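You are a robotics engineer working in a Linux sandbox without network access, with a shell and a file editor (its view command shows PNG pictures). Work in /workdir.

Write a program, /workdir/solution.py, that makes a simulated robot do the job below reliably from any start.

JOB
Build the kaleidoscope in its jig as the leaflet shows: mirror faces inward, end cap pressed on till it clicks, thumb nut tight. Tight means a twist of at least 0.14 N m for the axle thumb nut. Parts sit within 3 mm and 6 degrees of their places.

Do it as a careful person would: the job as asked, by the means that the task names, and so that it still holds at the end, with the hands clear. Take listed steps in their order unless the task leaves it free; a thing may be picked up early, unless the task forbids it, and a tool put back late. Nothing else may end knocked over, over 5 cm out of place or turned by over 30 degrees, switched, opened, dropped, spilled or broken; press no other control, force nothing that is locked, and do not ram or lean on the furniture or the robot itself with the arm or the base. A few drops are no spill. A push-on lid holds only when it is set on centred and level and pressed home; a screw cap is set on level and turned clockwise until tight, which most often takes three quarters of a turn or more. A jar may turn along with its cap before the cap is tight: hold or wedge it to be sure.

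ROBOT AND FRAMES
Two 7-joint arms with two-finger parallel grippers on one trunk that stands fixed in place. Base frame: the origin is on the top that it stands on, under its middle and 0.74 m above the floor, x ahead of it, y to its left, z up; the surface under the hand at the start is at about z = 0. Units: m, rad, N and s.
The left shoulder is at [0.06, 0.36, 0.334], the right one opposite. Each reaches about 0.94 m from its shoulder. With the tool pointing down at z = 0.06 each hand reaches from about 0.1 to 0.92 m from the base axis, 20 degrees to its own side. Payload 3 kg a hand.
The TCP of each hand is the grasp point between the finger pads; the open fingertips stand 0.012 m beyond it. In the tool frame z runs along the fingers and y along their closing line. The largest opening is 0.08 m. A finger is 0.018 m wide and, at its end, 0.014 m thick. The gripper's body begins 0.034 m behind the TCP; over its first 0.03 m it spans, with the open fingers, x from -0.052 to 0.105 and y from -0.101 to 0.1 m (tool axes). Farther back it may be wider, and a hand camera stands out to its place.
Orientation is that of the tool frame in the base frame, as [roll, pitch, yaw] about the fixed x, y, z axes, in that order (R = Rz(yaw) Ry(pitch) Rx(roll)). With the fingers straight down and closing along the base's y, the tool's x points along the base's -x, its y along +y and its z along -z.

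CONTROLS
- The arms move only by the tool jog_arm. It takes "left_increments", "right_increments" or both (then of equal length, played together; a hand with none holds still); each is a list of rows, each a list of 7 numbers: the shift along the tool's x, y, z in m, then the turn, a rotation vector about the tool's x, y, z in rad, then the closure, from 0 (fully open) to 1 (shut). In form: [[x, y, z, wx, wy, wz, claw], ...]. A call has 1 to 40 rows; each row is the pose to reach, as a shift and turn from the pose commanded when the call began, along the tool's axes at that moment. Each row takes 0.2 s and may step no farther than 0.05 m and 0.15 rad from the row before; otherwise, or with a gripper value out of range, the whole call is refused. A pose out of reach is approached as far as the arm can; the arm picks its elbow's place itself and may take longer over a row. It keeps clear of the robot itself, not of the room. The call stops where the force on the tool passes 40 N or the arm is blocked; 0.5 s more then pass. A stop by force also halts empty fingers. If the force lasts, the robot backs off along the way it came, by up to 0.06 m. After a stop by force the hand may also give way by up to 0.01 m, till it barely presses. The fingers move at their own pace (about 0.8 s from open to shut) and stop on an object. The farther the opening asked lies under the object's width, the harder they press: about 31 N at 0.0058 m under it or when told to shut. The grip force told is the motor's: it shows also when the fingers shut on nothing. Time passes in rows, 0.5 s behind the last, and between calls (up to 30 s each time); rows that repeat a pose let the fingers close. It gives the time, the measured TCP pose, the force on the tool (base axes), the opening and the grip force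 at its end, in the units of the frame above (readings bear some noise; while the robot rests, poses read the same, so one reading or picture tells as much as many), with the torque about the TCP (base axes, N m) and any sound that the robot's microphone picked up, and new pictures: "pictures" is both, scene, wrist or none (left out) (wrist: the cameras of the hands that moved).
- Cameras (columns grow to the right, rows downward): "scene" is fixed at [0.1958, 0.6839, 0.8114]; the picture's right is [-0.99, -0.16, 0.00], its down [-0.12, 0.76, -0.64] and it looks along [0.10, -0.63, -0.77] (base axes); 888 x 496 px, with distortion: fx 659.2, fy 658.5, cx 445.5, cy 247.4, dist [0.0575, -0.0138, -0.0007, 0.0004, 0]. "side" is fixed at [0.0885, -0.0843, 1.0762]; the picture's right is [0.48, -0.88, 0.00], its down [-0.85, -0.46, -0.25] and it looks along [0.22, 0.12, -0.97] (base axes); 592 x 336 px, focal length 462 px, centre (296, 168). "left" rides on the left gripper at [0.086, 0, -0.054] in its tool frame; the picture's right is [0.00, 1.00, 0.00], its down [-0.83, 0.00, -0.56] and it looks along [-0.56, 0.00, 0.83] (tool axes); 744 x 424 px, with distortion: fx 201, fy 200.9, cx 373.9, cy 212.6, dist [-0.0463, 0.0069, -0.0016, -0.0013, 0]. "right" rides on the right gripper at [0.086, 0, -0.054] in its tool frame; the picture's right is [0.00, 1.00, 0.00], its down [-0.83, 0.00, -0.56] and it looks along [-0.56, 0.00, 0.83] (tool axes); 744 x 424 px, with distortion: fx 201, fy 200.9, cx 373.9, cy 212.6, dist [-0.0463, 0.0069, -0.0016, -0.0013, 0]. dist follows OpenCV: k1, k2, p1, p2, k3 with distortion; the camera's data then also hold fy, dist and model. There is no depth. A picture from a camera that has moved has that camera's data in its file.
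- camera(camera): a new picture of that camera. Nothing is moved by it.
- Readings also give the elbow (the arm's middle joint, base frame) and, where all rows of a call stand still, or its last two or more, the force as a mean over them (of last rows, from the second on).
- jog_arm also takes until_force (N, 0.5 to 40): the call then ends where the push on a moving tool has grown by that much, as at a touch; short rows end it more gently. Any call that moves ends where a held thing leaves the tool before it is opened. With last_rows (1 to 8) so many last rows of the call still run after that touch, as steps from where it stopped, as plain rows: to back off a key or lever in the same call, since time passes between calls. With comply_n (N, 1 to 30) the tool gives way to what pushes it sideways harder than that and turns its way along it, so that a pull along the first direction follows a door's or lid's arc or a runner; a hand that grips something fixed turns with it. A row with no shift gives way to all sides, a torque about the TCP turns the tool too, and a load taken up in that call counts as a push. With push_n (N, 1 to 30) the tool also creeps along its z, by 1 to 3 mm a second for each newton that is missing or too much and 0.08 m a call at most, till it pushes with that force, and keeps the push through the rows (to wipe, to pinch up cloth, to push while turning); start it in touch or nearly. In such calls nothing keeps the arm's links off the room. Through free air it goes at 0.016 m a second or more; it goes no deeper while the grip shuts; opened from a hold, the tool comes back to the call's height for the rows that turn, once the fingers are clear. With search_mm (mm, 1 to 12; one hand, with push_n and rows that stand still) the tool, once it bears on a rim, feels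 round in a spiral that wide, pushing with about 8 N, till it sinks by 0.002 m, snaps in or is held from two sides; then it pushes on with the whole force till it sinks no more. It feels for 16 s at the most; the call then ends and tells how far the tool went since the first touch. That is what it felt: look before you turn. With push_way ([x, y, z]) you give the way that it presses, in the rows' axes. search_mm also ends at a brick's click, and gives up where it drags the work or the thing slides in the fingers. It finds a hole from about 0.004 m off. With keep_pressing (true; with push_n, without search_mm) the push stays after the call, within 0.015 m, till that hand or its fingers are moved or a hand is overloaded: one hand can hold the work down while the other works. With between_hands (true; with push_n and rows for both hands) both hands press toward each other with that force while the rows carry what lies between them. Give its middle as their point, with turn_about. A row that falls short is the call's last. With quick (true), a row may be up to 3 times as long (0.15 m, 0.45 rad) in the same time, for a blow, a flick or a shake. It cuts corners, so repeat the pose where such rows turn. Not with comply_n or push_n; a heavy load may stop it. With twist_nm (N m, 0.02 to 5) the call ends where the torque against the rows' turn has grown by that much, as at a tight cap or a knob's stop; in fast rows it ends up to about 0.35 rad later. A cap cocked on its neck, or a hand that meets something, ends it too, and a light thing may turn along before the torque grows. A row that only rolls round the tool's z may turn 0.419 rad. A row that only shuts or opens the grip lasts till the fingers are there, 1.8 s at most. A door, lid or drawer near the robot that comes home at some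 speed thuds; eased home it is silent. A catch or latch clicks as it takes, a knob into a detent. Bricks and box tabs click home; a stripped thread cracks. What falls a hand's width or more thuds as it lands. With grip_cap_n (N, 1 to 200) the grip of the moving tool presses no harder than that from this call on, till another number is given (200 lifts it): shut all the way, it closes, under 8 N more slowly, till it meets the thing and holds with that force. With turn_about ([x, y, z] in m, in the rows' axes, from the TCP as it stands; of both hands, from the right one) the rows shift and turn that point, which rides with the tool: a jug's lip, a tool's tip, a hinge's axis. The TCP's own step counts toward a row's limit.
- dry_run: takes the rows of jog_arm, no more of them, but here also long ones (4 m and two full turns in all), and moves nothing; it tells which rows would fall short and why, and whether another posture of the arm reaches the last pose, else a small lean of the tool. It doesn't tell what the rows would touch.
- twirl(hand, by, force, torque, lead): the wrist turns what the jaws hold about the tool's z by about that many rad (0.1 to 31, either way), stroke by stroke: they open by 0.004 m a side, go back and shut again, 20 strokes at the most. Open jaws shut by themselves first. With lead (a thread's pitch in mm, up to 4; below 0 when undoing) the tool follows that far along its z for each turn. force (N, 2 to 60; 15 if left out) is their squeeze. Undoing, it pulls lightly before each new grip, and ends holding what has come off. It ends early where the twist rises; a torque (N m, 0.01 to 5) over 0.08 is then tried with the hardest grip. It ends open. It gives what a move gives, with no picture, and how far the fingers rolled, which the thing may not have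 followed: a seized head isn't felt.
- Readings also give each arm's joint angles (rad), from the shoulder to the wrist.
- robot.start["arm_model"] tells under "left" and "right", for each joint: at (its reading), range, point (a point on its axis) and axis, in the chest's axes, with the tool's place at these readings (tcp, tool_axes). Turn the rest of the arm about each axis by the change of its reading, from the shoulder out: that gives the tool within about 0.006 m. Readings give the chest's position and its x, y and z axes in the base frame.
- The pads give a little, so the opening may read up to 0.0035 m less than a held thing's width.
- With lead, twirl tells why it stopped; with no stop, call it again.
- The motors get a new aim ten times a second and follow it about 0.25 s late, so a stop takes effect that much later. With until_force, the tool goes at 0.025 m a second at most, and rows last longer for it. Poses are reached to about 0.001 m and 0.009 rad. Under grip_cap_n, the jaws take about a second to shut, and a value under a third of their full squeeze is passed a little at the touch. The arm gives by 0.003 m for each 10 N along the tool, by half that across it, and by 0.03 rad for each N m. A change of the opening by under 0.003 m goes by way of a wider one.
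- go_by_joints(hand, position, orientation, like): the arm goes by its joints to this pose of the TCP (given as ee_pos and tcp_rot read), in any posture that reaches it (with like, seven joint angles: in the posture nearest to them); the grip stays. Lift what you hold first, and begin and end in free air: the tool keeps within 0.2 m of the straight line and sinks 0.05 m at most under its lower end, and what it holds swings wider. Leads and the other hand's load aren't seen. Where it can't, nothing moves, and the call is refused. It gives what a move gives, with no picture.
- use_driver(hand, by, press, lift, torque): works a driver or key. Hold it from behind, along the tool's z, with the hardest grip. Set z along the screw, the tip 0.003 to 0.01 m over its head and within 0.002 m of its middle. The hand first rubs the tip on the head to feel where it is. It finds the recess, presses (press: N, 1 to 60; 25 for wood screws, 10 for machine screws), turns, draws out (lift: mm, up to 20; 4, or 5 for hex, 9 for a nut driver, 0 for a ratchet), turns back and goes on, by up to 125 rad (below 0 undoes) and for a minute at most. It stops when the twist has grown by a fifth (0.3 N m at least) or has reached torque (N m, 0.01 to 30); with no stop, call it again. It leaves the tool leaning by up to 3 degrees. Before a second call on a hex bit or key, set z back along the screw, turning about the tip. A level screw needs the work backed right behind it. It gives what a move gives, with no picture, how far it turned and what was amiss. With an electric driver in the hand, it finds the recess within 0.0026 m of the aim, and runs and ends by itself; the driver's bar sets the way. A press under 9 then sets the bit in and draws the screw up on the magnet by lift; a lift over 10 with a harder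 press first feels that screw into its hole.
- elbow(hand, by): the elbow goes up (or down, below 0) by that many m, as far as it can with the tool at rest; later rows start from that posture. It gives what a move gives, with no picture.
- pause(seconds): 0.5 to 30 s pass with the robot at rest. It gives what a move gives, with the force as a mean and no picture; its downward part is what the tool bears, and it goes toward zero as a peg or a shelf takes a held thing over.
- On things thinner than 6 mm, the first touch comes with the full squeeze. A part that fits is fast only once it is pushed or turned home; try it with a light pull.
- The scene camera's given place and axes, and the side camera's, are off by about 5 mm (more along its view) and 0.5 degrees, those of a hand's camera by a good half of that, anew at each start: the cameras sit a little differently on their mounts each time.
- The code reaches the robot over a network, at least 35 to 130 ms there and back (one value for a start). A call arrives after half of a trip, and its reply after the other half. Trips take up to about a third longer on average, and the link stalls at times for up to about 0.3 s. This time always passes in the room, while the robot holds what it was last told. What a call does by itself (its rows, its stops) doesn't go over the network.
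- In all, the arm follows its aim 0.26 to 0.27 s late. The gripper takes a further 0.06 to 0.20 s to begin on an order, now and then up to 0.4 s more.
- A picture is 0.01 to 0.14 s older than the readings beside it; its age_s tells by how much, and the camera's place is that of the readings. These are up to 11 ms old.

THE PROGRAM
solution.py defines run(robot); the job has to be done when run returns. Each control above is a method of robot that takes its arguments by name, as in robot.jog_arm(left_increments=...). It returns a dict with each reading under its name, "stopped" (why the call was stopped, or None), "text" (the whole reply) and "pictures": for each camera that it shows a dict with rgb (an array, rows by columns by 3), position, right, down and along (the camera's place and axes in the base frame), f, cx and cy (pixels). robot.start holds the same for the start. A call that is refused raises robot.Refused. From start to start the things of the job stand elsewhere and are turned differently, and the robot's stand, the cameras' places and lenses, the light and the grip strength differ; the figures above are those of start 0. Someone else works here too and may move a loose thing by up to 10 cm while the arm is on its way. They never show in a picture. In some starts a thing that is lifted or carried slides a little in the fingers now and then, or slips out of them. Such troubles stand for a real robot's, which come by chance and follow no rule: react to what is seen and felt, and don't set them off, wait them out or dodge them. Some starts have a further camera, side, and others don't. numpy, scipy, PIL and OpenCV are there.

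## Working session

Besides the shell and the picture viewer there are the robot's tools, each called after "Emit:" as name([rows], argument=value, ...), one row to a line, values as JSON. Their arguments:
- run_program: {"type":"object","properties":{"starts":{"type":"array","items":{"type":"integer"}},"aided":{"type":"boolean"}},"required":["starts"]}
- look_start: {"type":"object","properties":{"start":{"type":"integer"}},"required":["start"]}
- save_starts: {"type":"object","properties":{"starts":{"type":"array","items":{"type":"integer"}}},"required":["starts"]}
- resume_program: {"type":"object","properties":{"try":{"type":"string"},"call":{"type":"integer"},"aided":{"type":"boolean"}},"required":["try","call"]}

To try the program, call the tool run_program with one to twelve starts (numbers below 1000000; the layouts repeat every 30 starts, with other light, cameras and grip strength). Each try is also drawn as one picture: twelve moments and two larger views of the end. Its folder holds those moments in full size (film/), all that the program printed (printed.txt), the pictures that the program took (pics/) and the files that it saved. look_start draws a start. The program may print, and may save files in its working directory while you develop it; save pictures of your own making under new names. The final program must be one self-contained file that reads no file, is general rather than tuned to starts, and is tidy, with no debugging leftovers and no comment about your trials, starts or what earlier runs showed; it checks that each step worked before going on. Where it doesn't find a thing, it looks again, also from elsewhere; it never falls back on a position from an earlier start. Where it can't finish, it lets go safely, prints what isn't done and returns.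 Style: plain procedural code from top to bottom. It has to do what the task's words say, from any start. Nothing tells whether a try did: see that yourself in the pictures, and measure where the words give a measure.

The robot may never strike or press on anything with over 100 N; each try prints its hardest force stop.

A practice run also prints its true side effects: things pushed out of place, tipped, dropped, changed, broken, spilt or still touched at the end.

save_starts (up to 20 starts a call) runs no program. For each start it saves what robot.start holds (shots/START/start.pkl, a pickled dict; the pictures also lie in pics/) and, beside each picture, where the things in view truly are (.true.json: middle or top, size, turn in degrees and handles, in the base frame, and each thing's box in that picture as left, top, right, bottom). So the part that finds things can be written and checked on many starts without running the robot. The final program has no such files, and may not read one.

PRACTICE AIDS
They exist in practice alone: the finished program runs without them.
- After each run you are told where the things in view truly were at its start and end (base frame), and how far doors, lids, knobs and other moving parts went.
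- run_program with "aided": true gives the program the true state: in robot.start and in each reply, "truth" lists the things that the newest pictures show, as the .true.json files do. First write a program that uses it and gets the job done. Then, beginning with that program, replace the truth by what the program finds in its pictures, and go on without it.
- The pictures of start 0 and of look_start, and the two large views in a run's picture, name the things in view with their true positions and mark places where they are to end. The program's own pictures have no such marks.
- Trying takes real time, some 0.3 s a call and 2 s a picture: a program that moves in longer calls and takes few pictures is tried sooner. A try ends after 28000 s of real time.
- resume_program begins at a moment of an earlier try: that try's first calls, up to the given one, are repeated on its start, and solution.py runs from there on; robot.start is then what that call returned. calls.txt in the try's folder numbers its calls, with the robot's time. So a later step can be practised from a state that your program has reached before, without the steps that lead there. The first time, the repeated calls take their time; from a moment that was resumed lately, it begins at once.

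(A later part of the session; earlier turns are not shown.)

```bash
cd /workdir && cat dev.json && cat build.sh && wc src/*.py && cat src/a_head.py src/b_shapes.py src/c_plan.py
```

```text
{"exp":"x_inject.py","drop":["cap","wheel","spacer","nut"],"range":[0.03,0.4],"seat":0.25,"time":400}
#!/bin/bash
cd /workdir
cat src/[a-z]_*.py > lib.py
if [ "$1" = final ]; then grep -v 'S\.dbg' lib.py > solution.py; else cat lib.py dev_tail.py > solution.py; fi
python -m py_compile solution.py
   68   181  1612 src/a_head.py
  101   777  5624 src/b_shapes.py
  264  1949 14659 src/c_plan.py
  141   635  5272 src/d_move.py
  189  1381 10706 src/e_see.py
  189  1500 10952 src/f_find.py
  173   959  7242 src/g_look.py
  327  2292 17092 src/h_hand.py
  250  1274 10428 src/i_job.py
 1702 10948 83587 total
"""Builds the kaleidoscope in its jig, one hand at a time, guided by that hand's camera and by touch."""
from collections import Counter
from itertools import product
from types import SimpleNamespace

import cv2
import numpy as np
from scipy.ndimage import gaussian_filter1d, maximum_filter1d
from scipy.spatial.transform import Rotation

MM = 0.001
UP = np.array([0.0, 0.0, 1.0])
DOWN = np.diag([-1.0, 1.0, -1.0])

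# What the program has learnt so far in this run.
S = SimpleNamespace()


# ---------------------------------------------------------------- poses (4 x 4 matrices)

def rot(axis, degrees):
    return Rotation.from_euler(axis, degrees, degrees=True).as_matrix()


def pose(place=(0, 0, 0), turn=np.eye(3)):
    result = np.eye(4)
    result[:3, :3], result[:3, 3] = turn, place
    return result


def shifted(poses, by):
    result = np.array(poses)
    result[..., :3, 3] += by
    return result


def apply(frame, points):
    return np.asarray(points) @ frame[:3, :3].T + frame[:3, 3]


def inverse(frames):
    return np.linalg.inv(frames)


def rotvec(turn):
    return Rotation.from_matrix(turn).as_rotvec()


def spin(vector):
    return Rotation.from_rotvec(vector).as_matrix()


def yaw_of(frame):
    return np.degrees(np.arctan2(frame[1, 0], frame[0, 0]))


def heading_of(frame):
    """The direction that a frame's z axis leans in."""
    return np.degrees(np.arctan2(frame[1, 2], frame[0, 2]))


def tilt_of(frame):
    return np.degrees(np.arccos(np.clip(frame[..., 2, 2], -1, 1)))


def unit(vector):
    return vector / (np.linalg.norm(vector, axis=-1, keepdims=True) + 1e-12)


# ---------------------------------------------------------------- shapes (given in mm)

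def ring(radius, corners=24, first=0):
    angles = np.radians(first + np.arange(corners) * 360 / corners)
    return radius * np.c_[np.cos(angles), np.sin(angles)]


def triangle(inradius, blunt=0.1):
    """One side faces +x, the apex -x. The corners are cut back by blunt."""
    half = (np.sqrt(3) * inradius - blunt * 2 / np.sqrt(3))
    return np.concatenate([np.array([[inradius, -half], [inradius, half]]) @ rot('z', turn)[:2, :2].T for turn in (0, 120, 240)])


def oblong(x0, x1, y0, y1):
    return np.array([[x0, y0], [x1, y0], [x1, y1], [x0, y1]], float)


def solid(outline, low, high, tint=None):
    """An upright convex prism. tint weighs red, green and blue so that it outshines what lies behind it."""
    outline, low, high = np.array(outline) * MM, low * MM, high * MM
    sides = np.roll(outline, -1, 0) - outline
    normals = unit(np.c_[sides[:, 1], -sides[:, 0]])
    planes = np.r_[np.c_[normals, np.zeros(len(normals)), (normals * outline).sum(1)], [[0, 0, 1, high], [0, 0, -1, -low]]]
    rim = np.concatenate([corner + np.outer(np.arange(0, 1, 1 / np.ceil(np.linalg.norm(side) / 0.01)), side)
                          for corner, side in zip(outline, sides)])
    levels = np.linspace(low, high, int((high - low) / 0.012) + 2)
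    lid = (rim[::2] + outline.mean(0)) / 2
    skin = np.concatenate([np.c_[rim, np.full(len(rim), z)] for z in levels] + [np.c_[lid, np.full(len(lid), high)]])
    return SimpleNamespace(outline=outline, low=low, high=high, round=len(outline) > 8, planes=planes, rim=rim, skin=skin, tint=tint)


def wheel(pane_tint, hub_tint):
    return [solid(ring(38), 0, 3.3), solid(ring(35.5), 4.1, 4.3, pane_tint), solid(ring(7.75), 4.3, 14.2, hub_tint), solid(ring(2.6), 14.2, 14.3, DARK)]


BOARD_HALF, BOARD_TOP = np.array([0.165, 0.36]), 0.012
AXLE, AXLE_TIP = np.array([0.023, 0.0, 0.0]), 0.2005
# Pictures are balanced so that the board has this colour.
WOOD = np.array([1.15, 1.03, 0.82])
DARK, BRASS, RED, GREEN, GREY = (-0.6, -0.6, -0.6), (0.7, 0.05, -1.05), (0.8, -0.3, -0.5), (-0.8, 0.6, 0.2), (-0.9, 0, 1.25)
HOLDERS = [(-20, y) for y in (130, 195, 260)]
MIRRORS = ['mirror 1', 'mirror 2', 'mirror 3']
# A mirror's frame is at one end, with x out of its dark back.
MIRROR_FOOT = np.array([0, 0, -0.122])
OTHER_END = pose(MIRROR_FOOT, rot('x', 180))
MIRROR_FACE = np.array([(0.001, y, z) for y in (-0.009, 0, 0.009) for z in np.arange(-0.11, 0, 0.02)])
SHAPES = {
    'board': [solid(oblong(-165, 165, -360, 360), 0, 11.3), solid(oblong(-165, 165, -360, 360), 11.8, 12, (1, 0, 0))],
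    'jig': [solid(triangle(28.4), 12, 42.5, DARK)] + [solid(oblong(-10, 10, -23, 23) + place, 12, 36) for place in HOLDERS],
    'barrel': [solid(triangle(16.45, 2.6), 12, 122.5, (-0.7, 0, 0.7)), solid(ring(4.5, 6) + (23, 0), 100, 151),
               solid(ring(2.3) + (23, 0), 151, 200.5, BRASS)],
    'mirror': [solid(oblong(-1, 1, -16, 16), -122, 0, (-0.8, 0.1, -0.8))],
    'fallen mirror': [solid(oblong(-1, 1, -16, 16), -122, 0, GREY)],
    'cap': [solid(triangle(16.7), 0, 17.3, BRASS), solid(ring(12.9), 17.3, 24), solid(ring(10.2), 24, 24.1, GREY)],
    'red wheel': wheel((0.4, -0.2, -0.8), None),
    'green wheel': wheel((-1, 0.25, 0.1), BRASS),
    'spacer': [solid(ring(6.85), 0, 10, DARK)],
    'nut': [solid(ring(2.3), -0.1, 0, DARK), solid(ring(6.5), 0, 5.2, BRASS), solid(ring(12.2), 5.2, 14.3, BRASS), solid(ring(2.3), 14.3, 14.4, DARK)],
}
# The other loose parts, the easiest to find first: tint, radius, the width and the height at which the fingertips take them,
# and the tilts in degrees at which they may come to rest. PROPPED is the tilt of one that lies on an edge or on something else.
PROPPED = 16
PARTS = {name: SimpleNamespace(tint=tint, radius=radius * MM, width=width * MM, grip_at=grip_at * MM, tilts=tilts)
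         for name, tint, radius, width, grip_at, tilts in (
             ('red wheel', RED, 38, 15.5, 6, (0, PROPPED)), ('green wheel', GREEN, 38, 15.5, 6, (0, PROPPED)),
             ('cap', BRASS, 26, 26, 18.7, (0, PROPPED, 90, 119.6, 180)), ('nut', BRASS, 12.3, 25, 2.5, (0, 90, 180, 42.4)),
             ('spacer', DARK, 7, 14, 1.5, (0, 90)))}


def thing(kind, frame, doubt=(1, 1, 0, 0, 0, 0)):
    """doubt tells how unsure its place is along and about each of the base's axes, compared with the others."""
    return SimpleNamespace(kind=kind, frame=frame, solids=SHAPES[kind], doubt=np.array(doubt))


def skin_of(item):
    return np.concatenate([part.skin for part in item.solids])


def middle_of(item):
    return apply(item.frame, (item.solids[0].low + item.solids[-1].high) / 2 * UP)


def radius_of(name):
    return PARTS[name].radius if name in PARTS else 0.06


def laid(item, place):
    """A thing's frame when it is moved so that its middle is over a place and its lowest point level with that."""
    return shifted(item.frame, np.subtract(place, (*middle_of(item)[:2], apply(item.frame, skin_of(item))[:, 2].min())))


def hand_blocks(opening):
    """The gripper as boxes in the tool frame, each a pair of opposite corners; the two fingertips come first."""
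    side = opening / 2 / MM
    blocks = [[(-9, way * side, -8), (9, way * (side + 14), 12)] for way in (1, -1)]
    blocks += [[(-11, way * side, -36), (11, way * (side + 26), -8)] for way in (1, -1)]
    blocks += [[(-21, -103, -64), (21, 103, -33)], [(-30, -99, -102), (30, 99, -62)],
               [(-55, -21, -105), (-20, 21, -42)], [(68, -23, -70), (106, 23, -42)], [(20, -23, -120), (115, 23, -64)]]
    return np.sort(np.array(blocks, float), axis=1) * MM


# ---------------------------------------------------------------- the arm and what it must keep clear of

# Balls (x, y, z, radius) round the two arm bases, with the margin that the robot keeps from them, and round the post between them.
STAND = np.array([(0.064, y, z, r) for y in (-0.354, 0.354) for z, r in ((0.02, 0.081), (0.08, 0.094), (0.13, 0.092), (0.26, 0.075), (0.33, 0.075))]
                 + [(0.06, y, 0.02, 0.08) for y in (-0.31, 0.31)] + [(0.02, 0, 0.04, 0.08), (0.01, 0, 0.12, 0.06)]
                 + [(0.02 - 0.2 * z, 0, z, 0.03) for z in np.arange(0.2, 1.0, 0.04)])
# The side wall, the back wall and the leaflet as planes (normal, offset) in the board's frame.
ROOM = np.array([(0, 1, 0, -0.59), (-1, 0, 0, -0.41), (-0.866, 0, 0.5, -0.156)])
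BOARD_RIM = np.c_[SHAPES['board'][0].rim, np.full(len(SHAPES['board'][0].rim), BOARD_TOP - 0.003)]
CORNERS = np.array(list(product((0, 1), repeat=3)))
# How much of the usual distance from its end stops each joint needs; the elbow's angle does not drift.
NEED = np.array([1, 1, 1, 0.4, 1, 1, 1])
HOME = np.array([0.4, -0.15, 0.15, 2.2, 0.0, 1.15, -0.8])
OTHER = {'left': 'right', 'right': 'left'}
PARKED = np.array([0.55, -0.4, 0, 1.1, 0, 1.1, -0.8])


def read_arm(start, hand):
    """An arm's model. The two are mirror images, which sense tells apart. mount and balance correct its camera."""
    model, chest = start['arm_model'][hand], np.array(start['chest position'])
    low, high = np.array(model['range']).T
    return SimpleNamespace(hand=hand, at=np.array(model['at']), low=low, high=high, sense=np.sign(model['axis'][0][2]),
                           point=np.array(model['point']) + chest, axis=unit(np.array(model['axis'])),
                           tool=pose(np.array(model['tcp']) + chest, spin(rotvec(np.array(model['tool_axes']).T))),
                           mount=np.eye(4), balance=np.ones(3), calibrated=False, refused=[])


def chain(q):
    """The tool's pose, the joints' places and the joints' axes for each posture in q."""
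    turn, shift = np.tile(np.eye(3), (len(q), 1, 1)), np.zeros((len(q), 3))
    points, axes = np.empty((2, len(q), 7, 3))
    for i, (point, axis) in enumerate(zip(S.arm.point, S.arm.axis)):
        points[:, i], axes[:, i] = turn @ point + shift, turn @ axis
        turn = turn @ spin(np.outer(q[:, i] - S.arm.at[i], axis))
        shift = points[:, i] - turn @ point
    frames = np.tile(np.eye(4), (len(q), 1, 1))
    frames[:, :3, :3], frames[:, :3, 3] = turn, shift
    return frames @ S.arm.tool, points, axes


def follow(q, goals, rounds, margin=0.0):
    """Brings postures to their tool poses by the least joint motion, as the arm does. Also gives the misses."""
    for left in range(rounds, -1, -1):
        tool, points, axes = chain(q)
        miss = np.c_[goals[..., :3, 3] - tool[:, :3, 3], 0.3 * rotvec(goals[..., :3, :3] @ tool[:, :3, :3].transpose(0, 2, 1))]
        if left:
            jacobian = np.concatenate([np.cross(axes, tool[:, None, :3, 3] - points), 0.3 * axes], 2)
            step = (jacobian @ np.linalg.solve(jacobian.transpose(0, 2, 1) @ jacobian + 1e-4 * np.eye(6), miss[..., None]))[..., 0]
            q = np.clip(q + step / np.maximum(1, np.abs(step).max(1, keepdims=True) / 0.4), S.arm.low + margin, S.arm.high - margin)
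    return q, np.linalg.norm(miss, axis=1)


def between(first, last, share):
    """Poses on the straight way from first to last."""
    result = shifted(first, share * (last[..., :3, 3] - first[..., :3, 3]))
    result[..., :3, :3] = first[..., :3, :3] @ spin(share * rotvec(np.swapaxes(first[..., :3, :3], -1, -2) @ last[..., :3, :3]))
    return result


def floor_at(points, border):
    inside = (np.abs(apply(inverse(S.board.frame), points)[..., :2]) < BOARD_HALF + border).all(-1)
    return np.where(inside, BOARD_TOP, 0.0)


def room_gap(points):
    return (apply(inverse(S.board.frame), points) @ ROOM[:, :3].T - ROOM[:, 3]).min(-1)


def obstacles(skip=()):
    """All that stands about, as balls (x, y, z, radius)."""
    points = [apply(item.frame, skin_of(item)) for name, item in S.things.items() if name not in skip]
    points.append(apply(S.board.frame, BOARD_RIM))
    return np.concatenate([S.body] + [np.c_[p, np.zeros(len(p))] for p in points])


def depth_of(points, skip=None):
    """How deep the points reach into the board or into the things, at the most."""
    depths = [(part.planes[:, 3] - apply(inverse(item.frame), points) @ part.planes[:, :3].T).min(1)
              for name, item in S.things.items() if name != skip for part in item.solids]
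    return np.max(depths + [floor_at(points, 0) - points[:, 2]])


def block_gap(frames, block, balls):
    """How far a box, given in each of the frames, stays from the balls."""
    local = (balls[..., :3] - frames[:, None, :3, 3]) @ frames[:, :3, :3]
    beyond = np.abs(local - block.mean(0)) - (block[1] - block[0]) / 2
    return (np.linalg.norm(np.maximum(beyond, 0), axis=-1) + np.minimum(beyond.max(-1), 0) - balls[..., 3]).min(-1)


def hand_gap(tools, opening, skip=(), load=True):
    """How far the gripper, and with load what it holds, stays from the room and the things at each tool pose."""
    balls, places = obstacles(skip), tools[:, :3, 3]
    outside = np.maximum(places.min(0, initial=9) - balls[:, :3], balls[:, :3] - places.max(0, initial=-9)).max(1) - balls[:, 3]
    balls = balls[(outside < 0.19) | (balls[:, 3] > 0)]
    blocks = [(tools, block) for block in hand_blocks(opening)]
    if load and S.held:
        skin = skin_of(S.held)
        blocks.append((tools @ S.grip, np.array([skin.min(0), skin.max(0)])))
    gap = np.full(len(tools), np.inf)
    for index, (frames, block) in enumerate(blocks):
        corners = block[CORNERS, np.arange(3)] @ frames[:, :3, :3].transpose(0, 2, 1) + frames[:, None, :3, 3]
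        height = corners[..., 2] - floor_at(corners, 0.002) + (0.003 if index < 2 else 0)
        gap = np.minimum.reduce([gap, height.min(1), room_gap(corners).min(1), block_gap(frames, block, balls)])
    return gap


def arm_balls(q):
    """The tool's pose in each posture, and balls round the links: two at the shoulder, two on the upper arm, and on to the hand."""
    tools, p, a = chain(q)
    a[:, [2, 4, 5, 6]] *= S.arm.sense
    shoulder, elbow, wrist, knuckle = p[:, 1], p[:, 3], p[:, 4], p[:, 6] - 0.107 * a[:, 6]
    links = [(shoulder + 0.072 * a[:, 1], 0.057), (shoulder - 0.072 * a[:, 1], 0.057),
             (shoulder + 0.14 * a[:, 2], 0.06), (shoulder + 0.22 * a[:, 2], 0.06),
             (elbow + 0.056 * a[:, 3], 0.06), (elbow - 0.056 * a[:, 3], 0.06),
             (wrist - 0.3 * a[:, 4], 0.06), (wrist - 0.21 * a[:, 4], 0.06),
             (wrist - 0.12 * a[:, 4] + 0.07 * a[:, 5], 0.04), (wrist + 0.075 * a[:, 5], 0.057), (wrist, 0.057),
             (knuckle - 0.035 * a[:, 6], 0.05), (knuckle + 0.02 * a[:, 6], 0.05), (knuckle + 0.08 * a[:, 6], 0.048)]
    return tools, np.stack([np.c_[centre, np.full(len(q), radius)] for centre, radius in links], 1)


def ball_gap(some, others):
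    """How far balls stay from other balls, for each posture."""
    some, others = some[..., :, None, :], others[..., None, :, :]
    return (np.linalg.norm(some[..., :3] - others[..., :3], axis=-1) - some[..., 3] - others[..., 3]).min((-1, -2))


def arm_gap(q):
    """How far the arm's links stay from the room, the things and the robot itself in each posture."""
    tools, links = arm_balls(q)
    balls = obstacles()
    balls = np.r_[S.body, balls[(balls[:, 3] == 0) & (balls[:, 2] > 0.1)][::2]]
    off_base = S.body[np.abs(S.body[:, 1] - S.arm.point[0, 1]) > 0.1]
    gaps = [(np.minimum(room_gap(links[:, 2:, :3]), links[:, 2:, 2] - 0.04) - links[:, 2:, 3]).min(1),
            ball_gap(links[:, 2:8], off_base), ball_gap(links[:, 8:], balls), ball_gap(links[:, 7:], links[:, :2]) - 0.024]
    return np.min(gaps + [block_gap(tools, block, links[:, :4]) - 0.005 for block in hand_blocks(0.08)[4:]], axis=0)


def switch_arm(hand):
    """Plans for that arm from now on, with the other one parked."""
    S.arm = S.arms[OTHER[hand]]
    tools, links = arm_balls(PARKED[None])
    S.body = np.r_[STAND, links[0] + (0, 0, 0, 0.012), [(*apply(tools[0], (0.015, 0, -0.06)), 0.13)]]
    S.arm = S.arms[hand]


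def joint_room(q):
    return (np.minimum(q - S.arm.low, S.arm.high - q) / NEED).min(-1)


def trace(q, goals):
    """Where straight moves take the postures q, with the least gap and the least joint travel left on the way."""
    first = chain(q)[0]
    goals = np.broadcast_to(goals, first.shape)
    length = np.linalg.norm(goals[:, :3, 3] - first[:, :3, 3], axis=1) + 0.2 * np.linalg.norm(rotvec((inverse(first) @ goals)[:, :3, :3]), axis=1)
    gap, room = np.full((2, len(q)), np.inf)
    for share in np.linspace(0, 1, int(length.max() / 0.025) + 2)[1:]:
        q, miss = follow(q, between(first, goals, share), 2)
        gap = np.minimum(gap, np.where(miss < 0.003, arm_gap(q), np.inf))
        room = np.minimum(room, np.where(miss < 0.003, joint_room(q), -1))
    return q, gap, room


def postures(workplaces, entries):
    """Distinct postures at the entries from which the arm can go straight to their workplaces: cost, index and posture."""
    seeds, owners, random = [], [], np.random.default_rng(len(S.arm.refused))
    for index, goal in enumerate(workplaces):
        bearing = S.arm.sense * np.arctan2(*(goal[:2, 3] - S.arm.point[0, :2])[::-1])
        roll = bearing - S.arm.sense * np.radians(yaw_of(goal)) + np.pi
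        seeds.append(S.q)
        for swivel, flip in product((-1.1, -0.5, 0.1, 0.6, 1.2), (-2.4, -1.2, 0.0, 1.2, 2.4)):
            seeds.append([bearing - swivel, 0.1, swivel, 2.2, flip, 0.9, (roll + flip + 3.9) % (2 * np.pi) - 3.9])
        seeds += list(random.uniform(S.arm.low, S.arm.high, (300 // len(workplaces) ** 2, 7)) * (0.5, 1, 0.8, 1, 0.7, 1, 1))
        owners += [index] * (len(seeds) - len(owners))
    owners = np.array(owners)
    q, _ = follow(np.array(seeds), workplaces[owners], 14, margin=0.35 * NEED)
    q, miss = follow(q, workplaces[owners], 14, margin=0.12 * NEED)
    q, owners = q[miss < 0.001], owners[miss < 0.001]
    if not len(q):
        return []
    gap_there = arm_gap(q)
    q, gap, room = trace(q, entries[owners])
    gap = np.minimum(gap, gap_there)
    cost = (40 * np.maximum(0.035 - gap, 0) + 3 * np.maximum(0.3 - room, 0)
            + 0.15 * np.abs(q - S.q).max(1) + 0.2 * np.abs(q - HOME)[:, [2, 4]].sum(1) + np.maximum(np.abs(q[:, 0]) - 1.6, 0))
    result = []
    for i in np.argsort(cost):
        if gap[i] > 0.009 and room[i] > 0.07 and all(np.abs(q[i] - other).max() > 0.25 for other in S.arm.refused + [r[2] for r in result]):
            result.append((cost[i], owners[i], q[i]))
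    return result


def joint_way(first, last):
    return first + np.linspace(0, 1, int(np.abs(last - first).max() / 0.05) + 2)[:, None] * (last - first)


def way_is_clear(first, last, opening):
    """Whether the arm may go by its joints between two postures."""
    way = joint_way(first, last)
    if any(np.abs(way[1:] - refused).max(1).min() < 0.08 for refused in S.arm.refused) or arm_gap(way).min() < 0.005:
        return False
    gaps = hand_gap(chain(way)[0], opening)
    return gaps.min() > min(0.02, gaps[0] - 0.002, gaps[-1] - 0.002)


def raised(q, opening):
    """The postures that are passed in lifting the tool straight up, and those of them from which it may swing away."""
    passed, tool = [q], chain(q[None])[0]
    free = [hand_gap(tool, opening)[0]]
    for lift in (0.05, 0.1, 0.16, 0.24):
        higher, gap, room = trace(passed[-1][None], shifted(tool, lift * UP))
        gaps = hand_gap(np.concatenate([shifted(tool, z * UP) for z in np.arange(0, lift + 0.01, 0.01)]), opening)
        if gap[0] < 0.003 or room[0] < 0.04 or gaps.min() < min(0.003, gaps[0] - 0.001):
            break
        passed.append(higher[0])
        free.append(gaps[-1])
    return passed, [i for i, gap in enumerate(free) if gap >= min(0.012, max(free))]


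def winding_way(first, last, opening, patience):
    """The postures between two others on a way that is found by growing a tree of clear moves from each at random, or None."""
    random, trees = np.random.default_rng(0), [[[first]], [[last]]]
    for turn in range(patience):
        own, other = trees[turn % 2], trees[1 - turn % 2]
        target = np.clip(random.normal((own[0][0] + HOME) / 2, 0.9), S.arm.low + 0.15, S.arm.high - 0.15)
        path = min(own, key=lambda path: np.linalg.norm(path[-1] - target))
        q = path[-1] + random.uniform(0.2, 0.9) * unit(target - path[-1])
        before, after = hand_gap(chain(np.array([path[-1], q]))[0], opening)
        if after > min(before + 0.003, 0.03) and joint_room(q) > 0.1 and way_is_clear(path[-1], q, opening):
            own.append(path + [q])
            for meeting in sorted(other, key=lambda path: np.linalg.norm(path[-1] - q))[:2]:
                if way_is_clear(q, meeting[-1], opening):
                    return (own[-1] + meeting[::-1])[::-1 if turn % 2 else 1][1:-1]
    return None


def route(goal, patience):
    """The postures to pass on the lowest clear route to a posture, or None. With patience it may be a winding one."""
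    opening = max(S.width, 0.01)
    (starts, free_starts), (ends, free_ends) = raised(S.q, opening), raised(goal, opening)
    pairs = sorted(product(free_starts, free_ends), key=sum)
    for i, j in pairs:
        if way_is_clear(starts[i], ends[j], opening):
            return starts[1:i + 1] + ends[j::-1]
    for (i, j), via in product(pairs[::-1][:6], (HOME, HOME + (0.3, -0.2, 0, -0.3, 0, 0.4, 0))):
        via = np.r_[via[:6], (starts[i][6] + ends[j][6]) / 2]
        if way_is_clear(starts[i], via, opening) and way_is_clear(via, ends[j], opening):
            return starts[1:i + 1] + [via] + ends[j::-1]
    i, j = pairs[-1]
    middle = winding_way(starts[i], ends[j], opening, patience)
    return middle and starts[1:i + 1] + middle + ends[j::-1]


def options_for(workplaces, entries, costs, limit):
    """Ways to serve one of the workplaces at a cost under the limit, the best first: cost, index and the posture at the entry."""
    order = [index for index in np.argsort(costs, kind='stable') if costs[index] < limit]
    options = []
    for first in range(0, len(order), 10):
        chunk = np.array(order[first:first + 10])
        if options and options[0][0] < costs[chunk[0]] + 0.4:
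            break
        options += [(cost + costs[chunk[i]], chunk[i], q) for cost, i, q in postures(workplaces[chunk], entries[chunk])]
        options.sort(key=lambda option: option[0])
    return [option for option in options if option[0] < limit]
```

```bash
cd /workdir && cat src/d_move.py src/e_see.py
```

```text
# ---------------------------------------------------------------- moving

class Setback(Exception):
    """A step did not work out; it may be tried again."""


class NoWay(Setback):
    """The arm at work cannot do what was planned."""


def reading(name):
    return S.reply[f'{S.arm.hand}_{name}']


def note(reply, goal=None):
    """Takes the readings from a reply; goal is the pose that was asked for."""
    S.reply = reply
    S.tool = pose(reading('ee_pos'), Rotation.from_euler('xyz', reading('tcp_rot')).as_matrix())
    S.aim = S.tool if goal is None or reply['stopped'] else goal
    S.q, S.width = np.array(reading('joint angles')), reading('grip_width')
    if S.held:
        S.held.frame = S.tool @ S.grip
        if S.width < 0.006:
            S.held = S.held_name = None
            raise Setback('the part has slipped out of the fingers')
    return reply


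def play(rows, goal, **options):
    return note(S.robot.jog_arm(**{f'{S.arm.hand}_increments': [[*row, S.closure] for row in rows]}, **options), goal)


def by_joints(goal, like):
    reply = note(S.robot.go_by_joints(hand=S.arm.hand, position=goal[:3, 3].tolist(), like=like.tolist(),
                                      orientation=Rotation.from_matrix(goal[:3, :3]).as_euler('xyz').tolist()), goal)
    if reply['stopped']:
        raise Setback('the arm was stopped on its way: ' + reply['stopped'])


def jog(goal, step=0.03, force=8):
    """A straight move of the tool that ends early at a touch of that force. Tells whether it touched."""
    if trace(S.q[None], goal)[1][0] < min(0, arm_gap(S.q[None])[0] - 0.004):
        raise NoWay('the arm has no room for a straight move')
    move = inverse(S.aim) @ goal
    move = np.r_[move[:3, 3], rotvec(move[:3, :3])]
    count = int(min(38, max(np.linalg.norm(move[:3]) / step, np.linalg.norm(move[3:]) / 0.12) + 1))
    stopped = play([(move * min(k / count, 1)).tolist() for k in range(1, count + 2)], goal, until_force=force)['stopped']
    if stopped and 'as much as was asked' not in stopped:
        raise Setback('the hand was stopped: ' + stopped)
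    if not stopped and np.linalg.norm((goal - S.tool)[:3, 3]) > 0.008:
        S.arm.refused.append(follow(S.q[None], goal, 6)[0][0])
        S.aim = S.tool
        raise NoWay('the arm fell short in a straight move')
    return bool(stopped)


def settle(goal):
    """A short move through free air that ends more exactly than rows do."""
    try:
        by_joints(goal, follow(S.q[None], goal, 6)[0][0])
    except S.robot.Refused:
        jog(goal)


def stand(rows, **options):
    """Rows that ask for no motion, for the fingers or for pressing."""
    play([[0] * 6] * rows, None if options else S.aim, **options)


def set_opening(opening):
    S.closure = float(1 - min(opening, 0.08) / 0.08)
    stand(5)


def travel(postures_to_pass):
    """Takes the arm through postures, in shorter strides where long ones are refused. Tells whether it arrived.

    Rows may come nearer to the robot itself than a move by the joints, so they are the last resort.
    """
    for last in postures_to_pass:
        first, done, stride = S.q, 0.0, 1.2
        length = np.abs(last - first).max() + 1e-6
        while done < 0.999:
            share = done + (1 - done) / np.ceil((1 - done) * length / stride)
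            q = first + share * (last - first)
            goal = chain(q[None])[0][0]
            try:
                by_joints(goal, q)
            except S.robot.Refused:
                if (share - done) * length > 0.2:
                    stride = (share - done) * length / 2.9
                    continue
                S.arm.refused.append(q)
                if np.abs(last - q).max() > 0.45 and np.abs(first - q).max() > 0.45 or jog(goal, step=0.01):
                    return False
                S.arm.refused.pop()
            done = share
    return True


def go_to_best(workplaces, entries, costs, limit=np.inf):
    """Goes to the entry of the best workplace that the arm can serve at a cost under the limit. Returns its index."""
    costs = np.array(costs, float)
    for patience in (0, 0, 200, 200):
        for cost, index, q in options_for(workplaces, entries, costs, limit)[:5]:
            way = route(q, patience)
            if not way:
                costs[index] += 1
            elif travel(way):
                return index
            else:
                break
    raise NoWay('the arm cannot get there')


def rise(least=0.04):
    """Lifts the hand straight up until it, and what it holds, is well clear of everything."""
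    lifts = np.arange(least, 0.15, 0.01)
    gaps = hand_gap(np.array([shifted(S.aim, lift * UP) for lift in lifts]), max(S.width, 0.01))
    if jog(shifted(S.aim, lifts[np.argmax(gaps > 0.005)] * UP), step=0.01, force=12):
        raise Setback('the hand caught on something as it rose')


def park():
    for _ in range(3):
        way = route(PARKED, 200)
        if way and travel(way):
            return
        rise()
    raise Setback('the arm cannot be parked')


def use_hand(hand):
    """Changes over to that hand, if the other one is at work."""
    if hand != S.arm.hand:
        park()
        switch_arm(hand)
        note(S.reply)
        S.closure = float(np.clip(1 - S.width / 0.08, 0, 1))


# ---------------------------------------------------------------- seeing: models are fitted to the edges in pictures

STEP = 0.25
CAMERA = np.array([0.086, 0.0, -0.054])


def view_of(picture):
    axes = np.array([picture['right'], picture['down'], picture['along']]).T
    return SimpleNamespace(image=picture['rgb'].astype(np.float32), camera=pose(apply(S.tool, CAMERA), spin(rotvec(axes))),
                           focus=np.array([picture['f'], picture.get('fy', picture['f'])]),
                           centre=np.array([picture['cx'], picture['cy']]), dist=picture.get('dist', np.zeros(5)),
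                           tool=S.tool, opening=S.width)


def shoot():
    note(S.robot.pause(seconds=0.5), S.aim)
    return view_of(S.robot.camera(camera=S.arm.hand)['pictures'][S.arm.hand])


def eye_of(view):
    return (view.camera @ S.arm.mount)[:3, 3]


def project(view, points):
    local = apply(inverse(view.camera @ S.arm.mount), points)
    x, y = np.clip(local[:, :2] / np.maximum(local[:, 2:], 1e-3), -2.5, 2.5).T
    k1, k2, p1, p2, k3 = view.dist
    r = x * x + y * y
    radial = 1 + r * (k1 + r * (k2 + r * k3))
    return view.centre + view.focus * np.c_[x * radial + 2 * p1 * x * y + p2 * (r + 2 * x * x),
                                            y * radial + 2 * p2 * x * y + p1 * (r + 2 * y * y)]


def sample(image, pixels):
    pixels = pixels.astype(np.float32)
    return cv2.remap(image, pixels[..., 0], pixels[..., 1], cv2.INTER_CUBIC, borderMode=cv2.BORDER_REPLICATE)


def in_sight(view, points, own=None):
    """Which points lie in the picture with nothing known in front of them. own is the thing that they belong to."""
    eye, pixels = eye_of(view), project(view, points)
    seen = ((pixels > 4) & (pixels < np.array(view.image.shape[1::-1]) - 5)).all(1)
    blockers = [(view.tool, np.c_[np.r_[np.eye(3), -np.eye(3)], np.r_[high, -low]], 0.0005) for low, high in hand_blocks(view.opening)[:6]]
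    for item in {id(item): item for item in (S.board, S.held, own, *S.things.values()) if item}.values():
        blockers += [(item.frame, part.planes, -0.0003 if item is own or item is S.board else 0.0015) for part in item.solids]
    for frame, planes, growth in blockers:
        planes = np.c_[planes[:, :3], -planes[:, 3] - growth] @ inverse(frame)
        here, there = points[seen] @ planes[:, :3].T + planes[:, 3], planes[:, :3] @ eye + planes[:, 3]
        share = here / (here - there + 1e-12)
        enters, leaves = np.where(here > there, share, 0).max(1, initial=0), np.where(here > there, 1, share).min(1, initial=1)
        seen[seen] = enters >= leaves
    return seen


def rim_of(part, spacing):
    """Points round a solid's outline and its direction there."""
    if part.round:
        middle = part.outline.mean(0)
        radius = np.linalg.norm(part.outline[0] - middle)
        spokes = ring(1, max(12, int(2 * np.pi * (radius + 0.001) / spacing)))
        return middle + radius * spokes, spokes[:, ::-1] * (-1, 1)
    points, ways = [], []
    for corner, side in zip(part.outline, np.roll(part.outline, -1, 0) - part.outline):
        shares = np.linspace(0, 1, int(np.linalg.norm(side) / spacing) + 1)[1:-1]
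        points.append(corner + np.outer(shares, side))
        ways.append(np.tile(unit(side), (len(shares), 1)))
    return np.concatenate(points), np.concatenate(ways)


def silhouette(part, eye):
    """Points on a solid's outline as the eye sees it, and the outline's direction there, anticlockwise."""
    sight = eye - (*part.outline.mean(0), part.high)
    spacing = np.linalg.norm(sight) / 100
    rim, way = rim_of(part, spacing)
    facing = ((eye[:2] - rim) * way[:, ::-1] * (1, -1)).sum(1) > 0
    points, ways = [], []
    for z, lid_faces, sign in ((part.high, eye[2] > part.high, 1), (part.low, eye[2] < part.low, -1)):
        points.append(np.c_[rim, np.full(len(rim), z)][facing != lid_faces])
        ways.append(np.c_[way, np.zeros(len(rim))][facing != lid_faces] * (sign if lid_faces else -sign))
    facing = part.planes[:-2, :3] @ eye > part.planes[:-2, 3]
    heights = np.linspace(part.low, part.high, int((part.high - part.low) / spacing * np.linalg.norm(unit(sight)[:2])) + 1)[1:-1]
    for corner in np.flatnonzero(facing != np.roll(facing, 1)):
        points.append(np.c_[np.tile(part.outline[corner], (len(heights), 1)), heights])
        ways.append(np.tile(-UP if facing[corner] else UP, (len(heights), 1)))
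    return np.concatenate(points), np.concatenate(ways)


def edges_of(item, view):
    """The edge points that a thing shows in a view and their directions, both in the thing's frame, and their tints."""
    eye = apply(inverse(item.frame), eye_of(view))
    # A flat marking is not made out at a grazing angle.
    parts = [part for part in item.solids if part.tint and (part.high - part.low > 0.00015 or abs(unit(eye)[2]) > 0.35)]
    points, ways = zip(*[silhouette(part, eye) for part in parts])
    tints = np.repeat([part.tint for part in parts], [len(some) for some in points], axis=0)
    points, ways = np.concatenate(points), np.concatenate(ways)
    seen = in_sight(view, apply(item.frame, points), item)
    return points[seen], ways[seen], tints[seen]


def pad_edges(view):
    """The same for the faces that the black finger pads turn to the camera, in the tool frame."""
    side = view.opening / 2 / MM
    outlines = [silhouette(solid(oblong(-8.75, 8.75, y, y + 9.6), -4, 9.1), CAMERA) for y in (side, -side - 9.6)]
    points, ways = map(np.concatenate, zip(*outlines))
    keep = (points[:, 0] > 0.0087) & (np.abs(points[:, 1]) > (side + 3) * MM)
    return points[keep], ways[keep], np.tile(DARK, (keep.sum(), 1))


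def contrasts(view, pixels, normals, tints, reach):
    """How sharply the tint falls across each edge, in steps from -reach to reach pixels outward.

    Brass may glare instead, and a mirror may show any colour.
    """
    offsets = np.arange(-reach / STEP - 2, reach / STEP + 3) * STEP
    lines = pixels[:, None] + offsets[:, None] * normals[:, None]
    colours = sum(sample(view.image, lines + shift * normals[:, None, ::-1] * (1, -1)) for shift in (-1, 0, 1)) / 3
    glaring = (tints == BRASS).all(1)[:, None] & (np.roll(colours[..., 0], 3, 1)[:, :-4] > 240)
    colours = colours * S.arm.balance
    falls = colours[:, :-4] - colours[:, 4:]
    light = colours[:, len(offsets) // 2 - 8:len(offsets) // 2 + 9].mean((1, 2))
    tinted = (falls * tints[:, None]).sum(2)
    # The camera sharpens its pictures, which draws a faint reversed edge on each side of a strong one.
    tinted -= 0.12 * np.maximum(maximum_filter1d(-tinted, 25), 0)
    change = np.abs(falls).mean(2)
    change = (tints == GREY).all(1)[:, None] * (change - 0.2 * maximum_filter1d(change, 25))
    return np.maximum.reduce([tinted, glaring * np.maximum(falls.mean(2), 0), change]) / (light[:, None] + 25)


def best_change(peaks, slopes, amounts, change, search):
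    """The change of the unknowns that brings most edge points onto peaks of contrast, and how well each then lies."""
    reach = (peaks.shape[1] - 1) / 2 * STEP
    random = np.random.default_rng(0)
    for scale in (1, 0.4, 0.15) if search else ():
        table = gaussian_filter1d(maximum_filter1d(peaks, 3 + 2 * int(reach * scale / 4)), 1.5)
        tries = change + search * scale * np.r_[[0 * change], random.normal(size=(700, len(change)))]
        columns = np.clip((slopes @ tries.T + reach) / STEP + 0.5, 0, peaks.shape[1] - 1).astype(int)
        change = tries[np.argmax(np.take_along_axis(table, columns, 1).sum(0) - ((amounts + tries) ** 2).sum(1))]
    for width in (1.0, 0.8, 0.6, 0.6, 0.6):
        misses = np.arange(peaks.shape[1]) * STEP - reach - (slopes @ change)[:, None]
        pulls = peaks * np.exp(-0.5 * (misses / width) ** 2)
        pull = pulls.sum(1)
        weights, misses = 4 * pull / (pull + 0.3), (pulls * misses).sum(1) / (pull + 1e-9)
        change = change + np.linalg.solve((slopes.T * weights) @ slopes + np.eye(len(change)), slopes.T @ (weights * misses) - amounts - change)
    S.dbg = 0, 0, 0, misses, pull
    return change, np.minimum(pull / 0.5, 1)


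def fit(views, items, spreads, mount_spread=(0, 0, 0, 0, 0, 0)):
    """Moves things, and the camera on its mount, until their edges lie on those in the pictures.

    A spread tells how unsure a frame is, in mm and degrees: along and about its own axes if the hand carries it, else the base's.
    Returns the share of the edge points that found an edge, and their number.
    """
    pivots = [item.frame if item is S.held else pose(middle_of(item)) for item in items] + [S.arm.mount]
    rests = inverse(pivots) @ np.array([item.frame for item in items] + [S.arm.mount])
    spread = (np.array([*spreads, mount_spread]) * np.repeat([MM, np.pi / 180], 3)).ravel()
    basis = np.diag(spread)[spread > 0]

    def place(amounts):
        *frames, S.arm.mount = pivots @ np.array([pose(change[:3], spin(change[3:])) for change in (amounts @ basis).reshape(-1, 6)]) @ rests
        for item, frame in zip(items, frames):
            item.frame = frame

    def pixels_at(amounts, ahead=0.0):
        place(amounts)
        return [project(view, apply(item.frame, points + ahead * ways)) for view, item, points, ways, _ in edges]

    amounts, swell = np.zeros(len(basis)), 0.0
    for search in (1.0, 0.25, 0.0):
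        edges = [(view, item, *edges_of(item, view)) for view in views for item in items]
        if any(mount_spread):
            edges += [(view, SimpleNamespace(frame=view.tool), *pad_edges(view)) for view in views]
        edges = [edge for edge in edges if len(edge[2])]
        if not edges:
            return 0.0, 0
        pixels = pixels_at(amounts)
        normals = [unit(ahead - here)[:, ::-1] * (-1, 1) for ahead, here in zip(pixels_at(amounts, 1e-4), pixels)]
        slopes = np.array([((np.concatenate(pixels_at(amounts + step)) - np.concatenate(pixels)) * np.concatenate(normals)).sum(1)
                           for step in 0.01 * np.eye(len(basis))]).T / 0.01
        reach = int(min(3 + 2.5 * search * np.median(np.linalg.norm(slopes, axis=1)), 30))
        contrast = np.concatenate([contrasts(edge[0], here, normal, edge[4], reach) for edge, here, normal in zip(edges, pixels, normals)])
        peaks = np.where(contrast >= maximum_filter1d(contrast, 5), contrast ** 2 / (contrast ** 2 + 0.06 ** 2), 0)
        # Blur makes a whole outline look a little larger or smaller, which is one more unknown.
        change, found = best_change(peaks, np.c_[slopes, np.full(len(slopes), 0.15)], np.r_[amounts, 0], np.r_[0 * amounts, swell], search)
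        amounts, swell = amounts + change[:-1], change[-1]
        place(amounts)
    return found.mean(), len(found)
```

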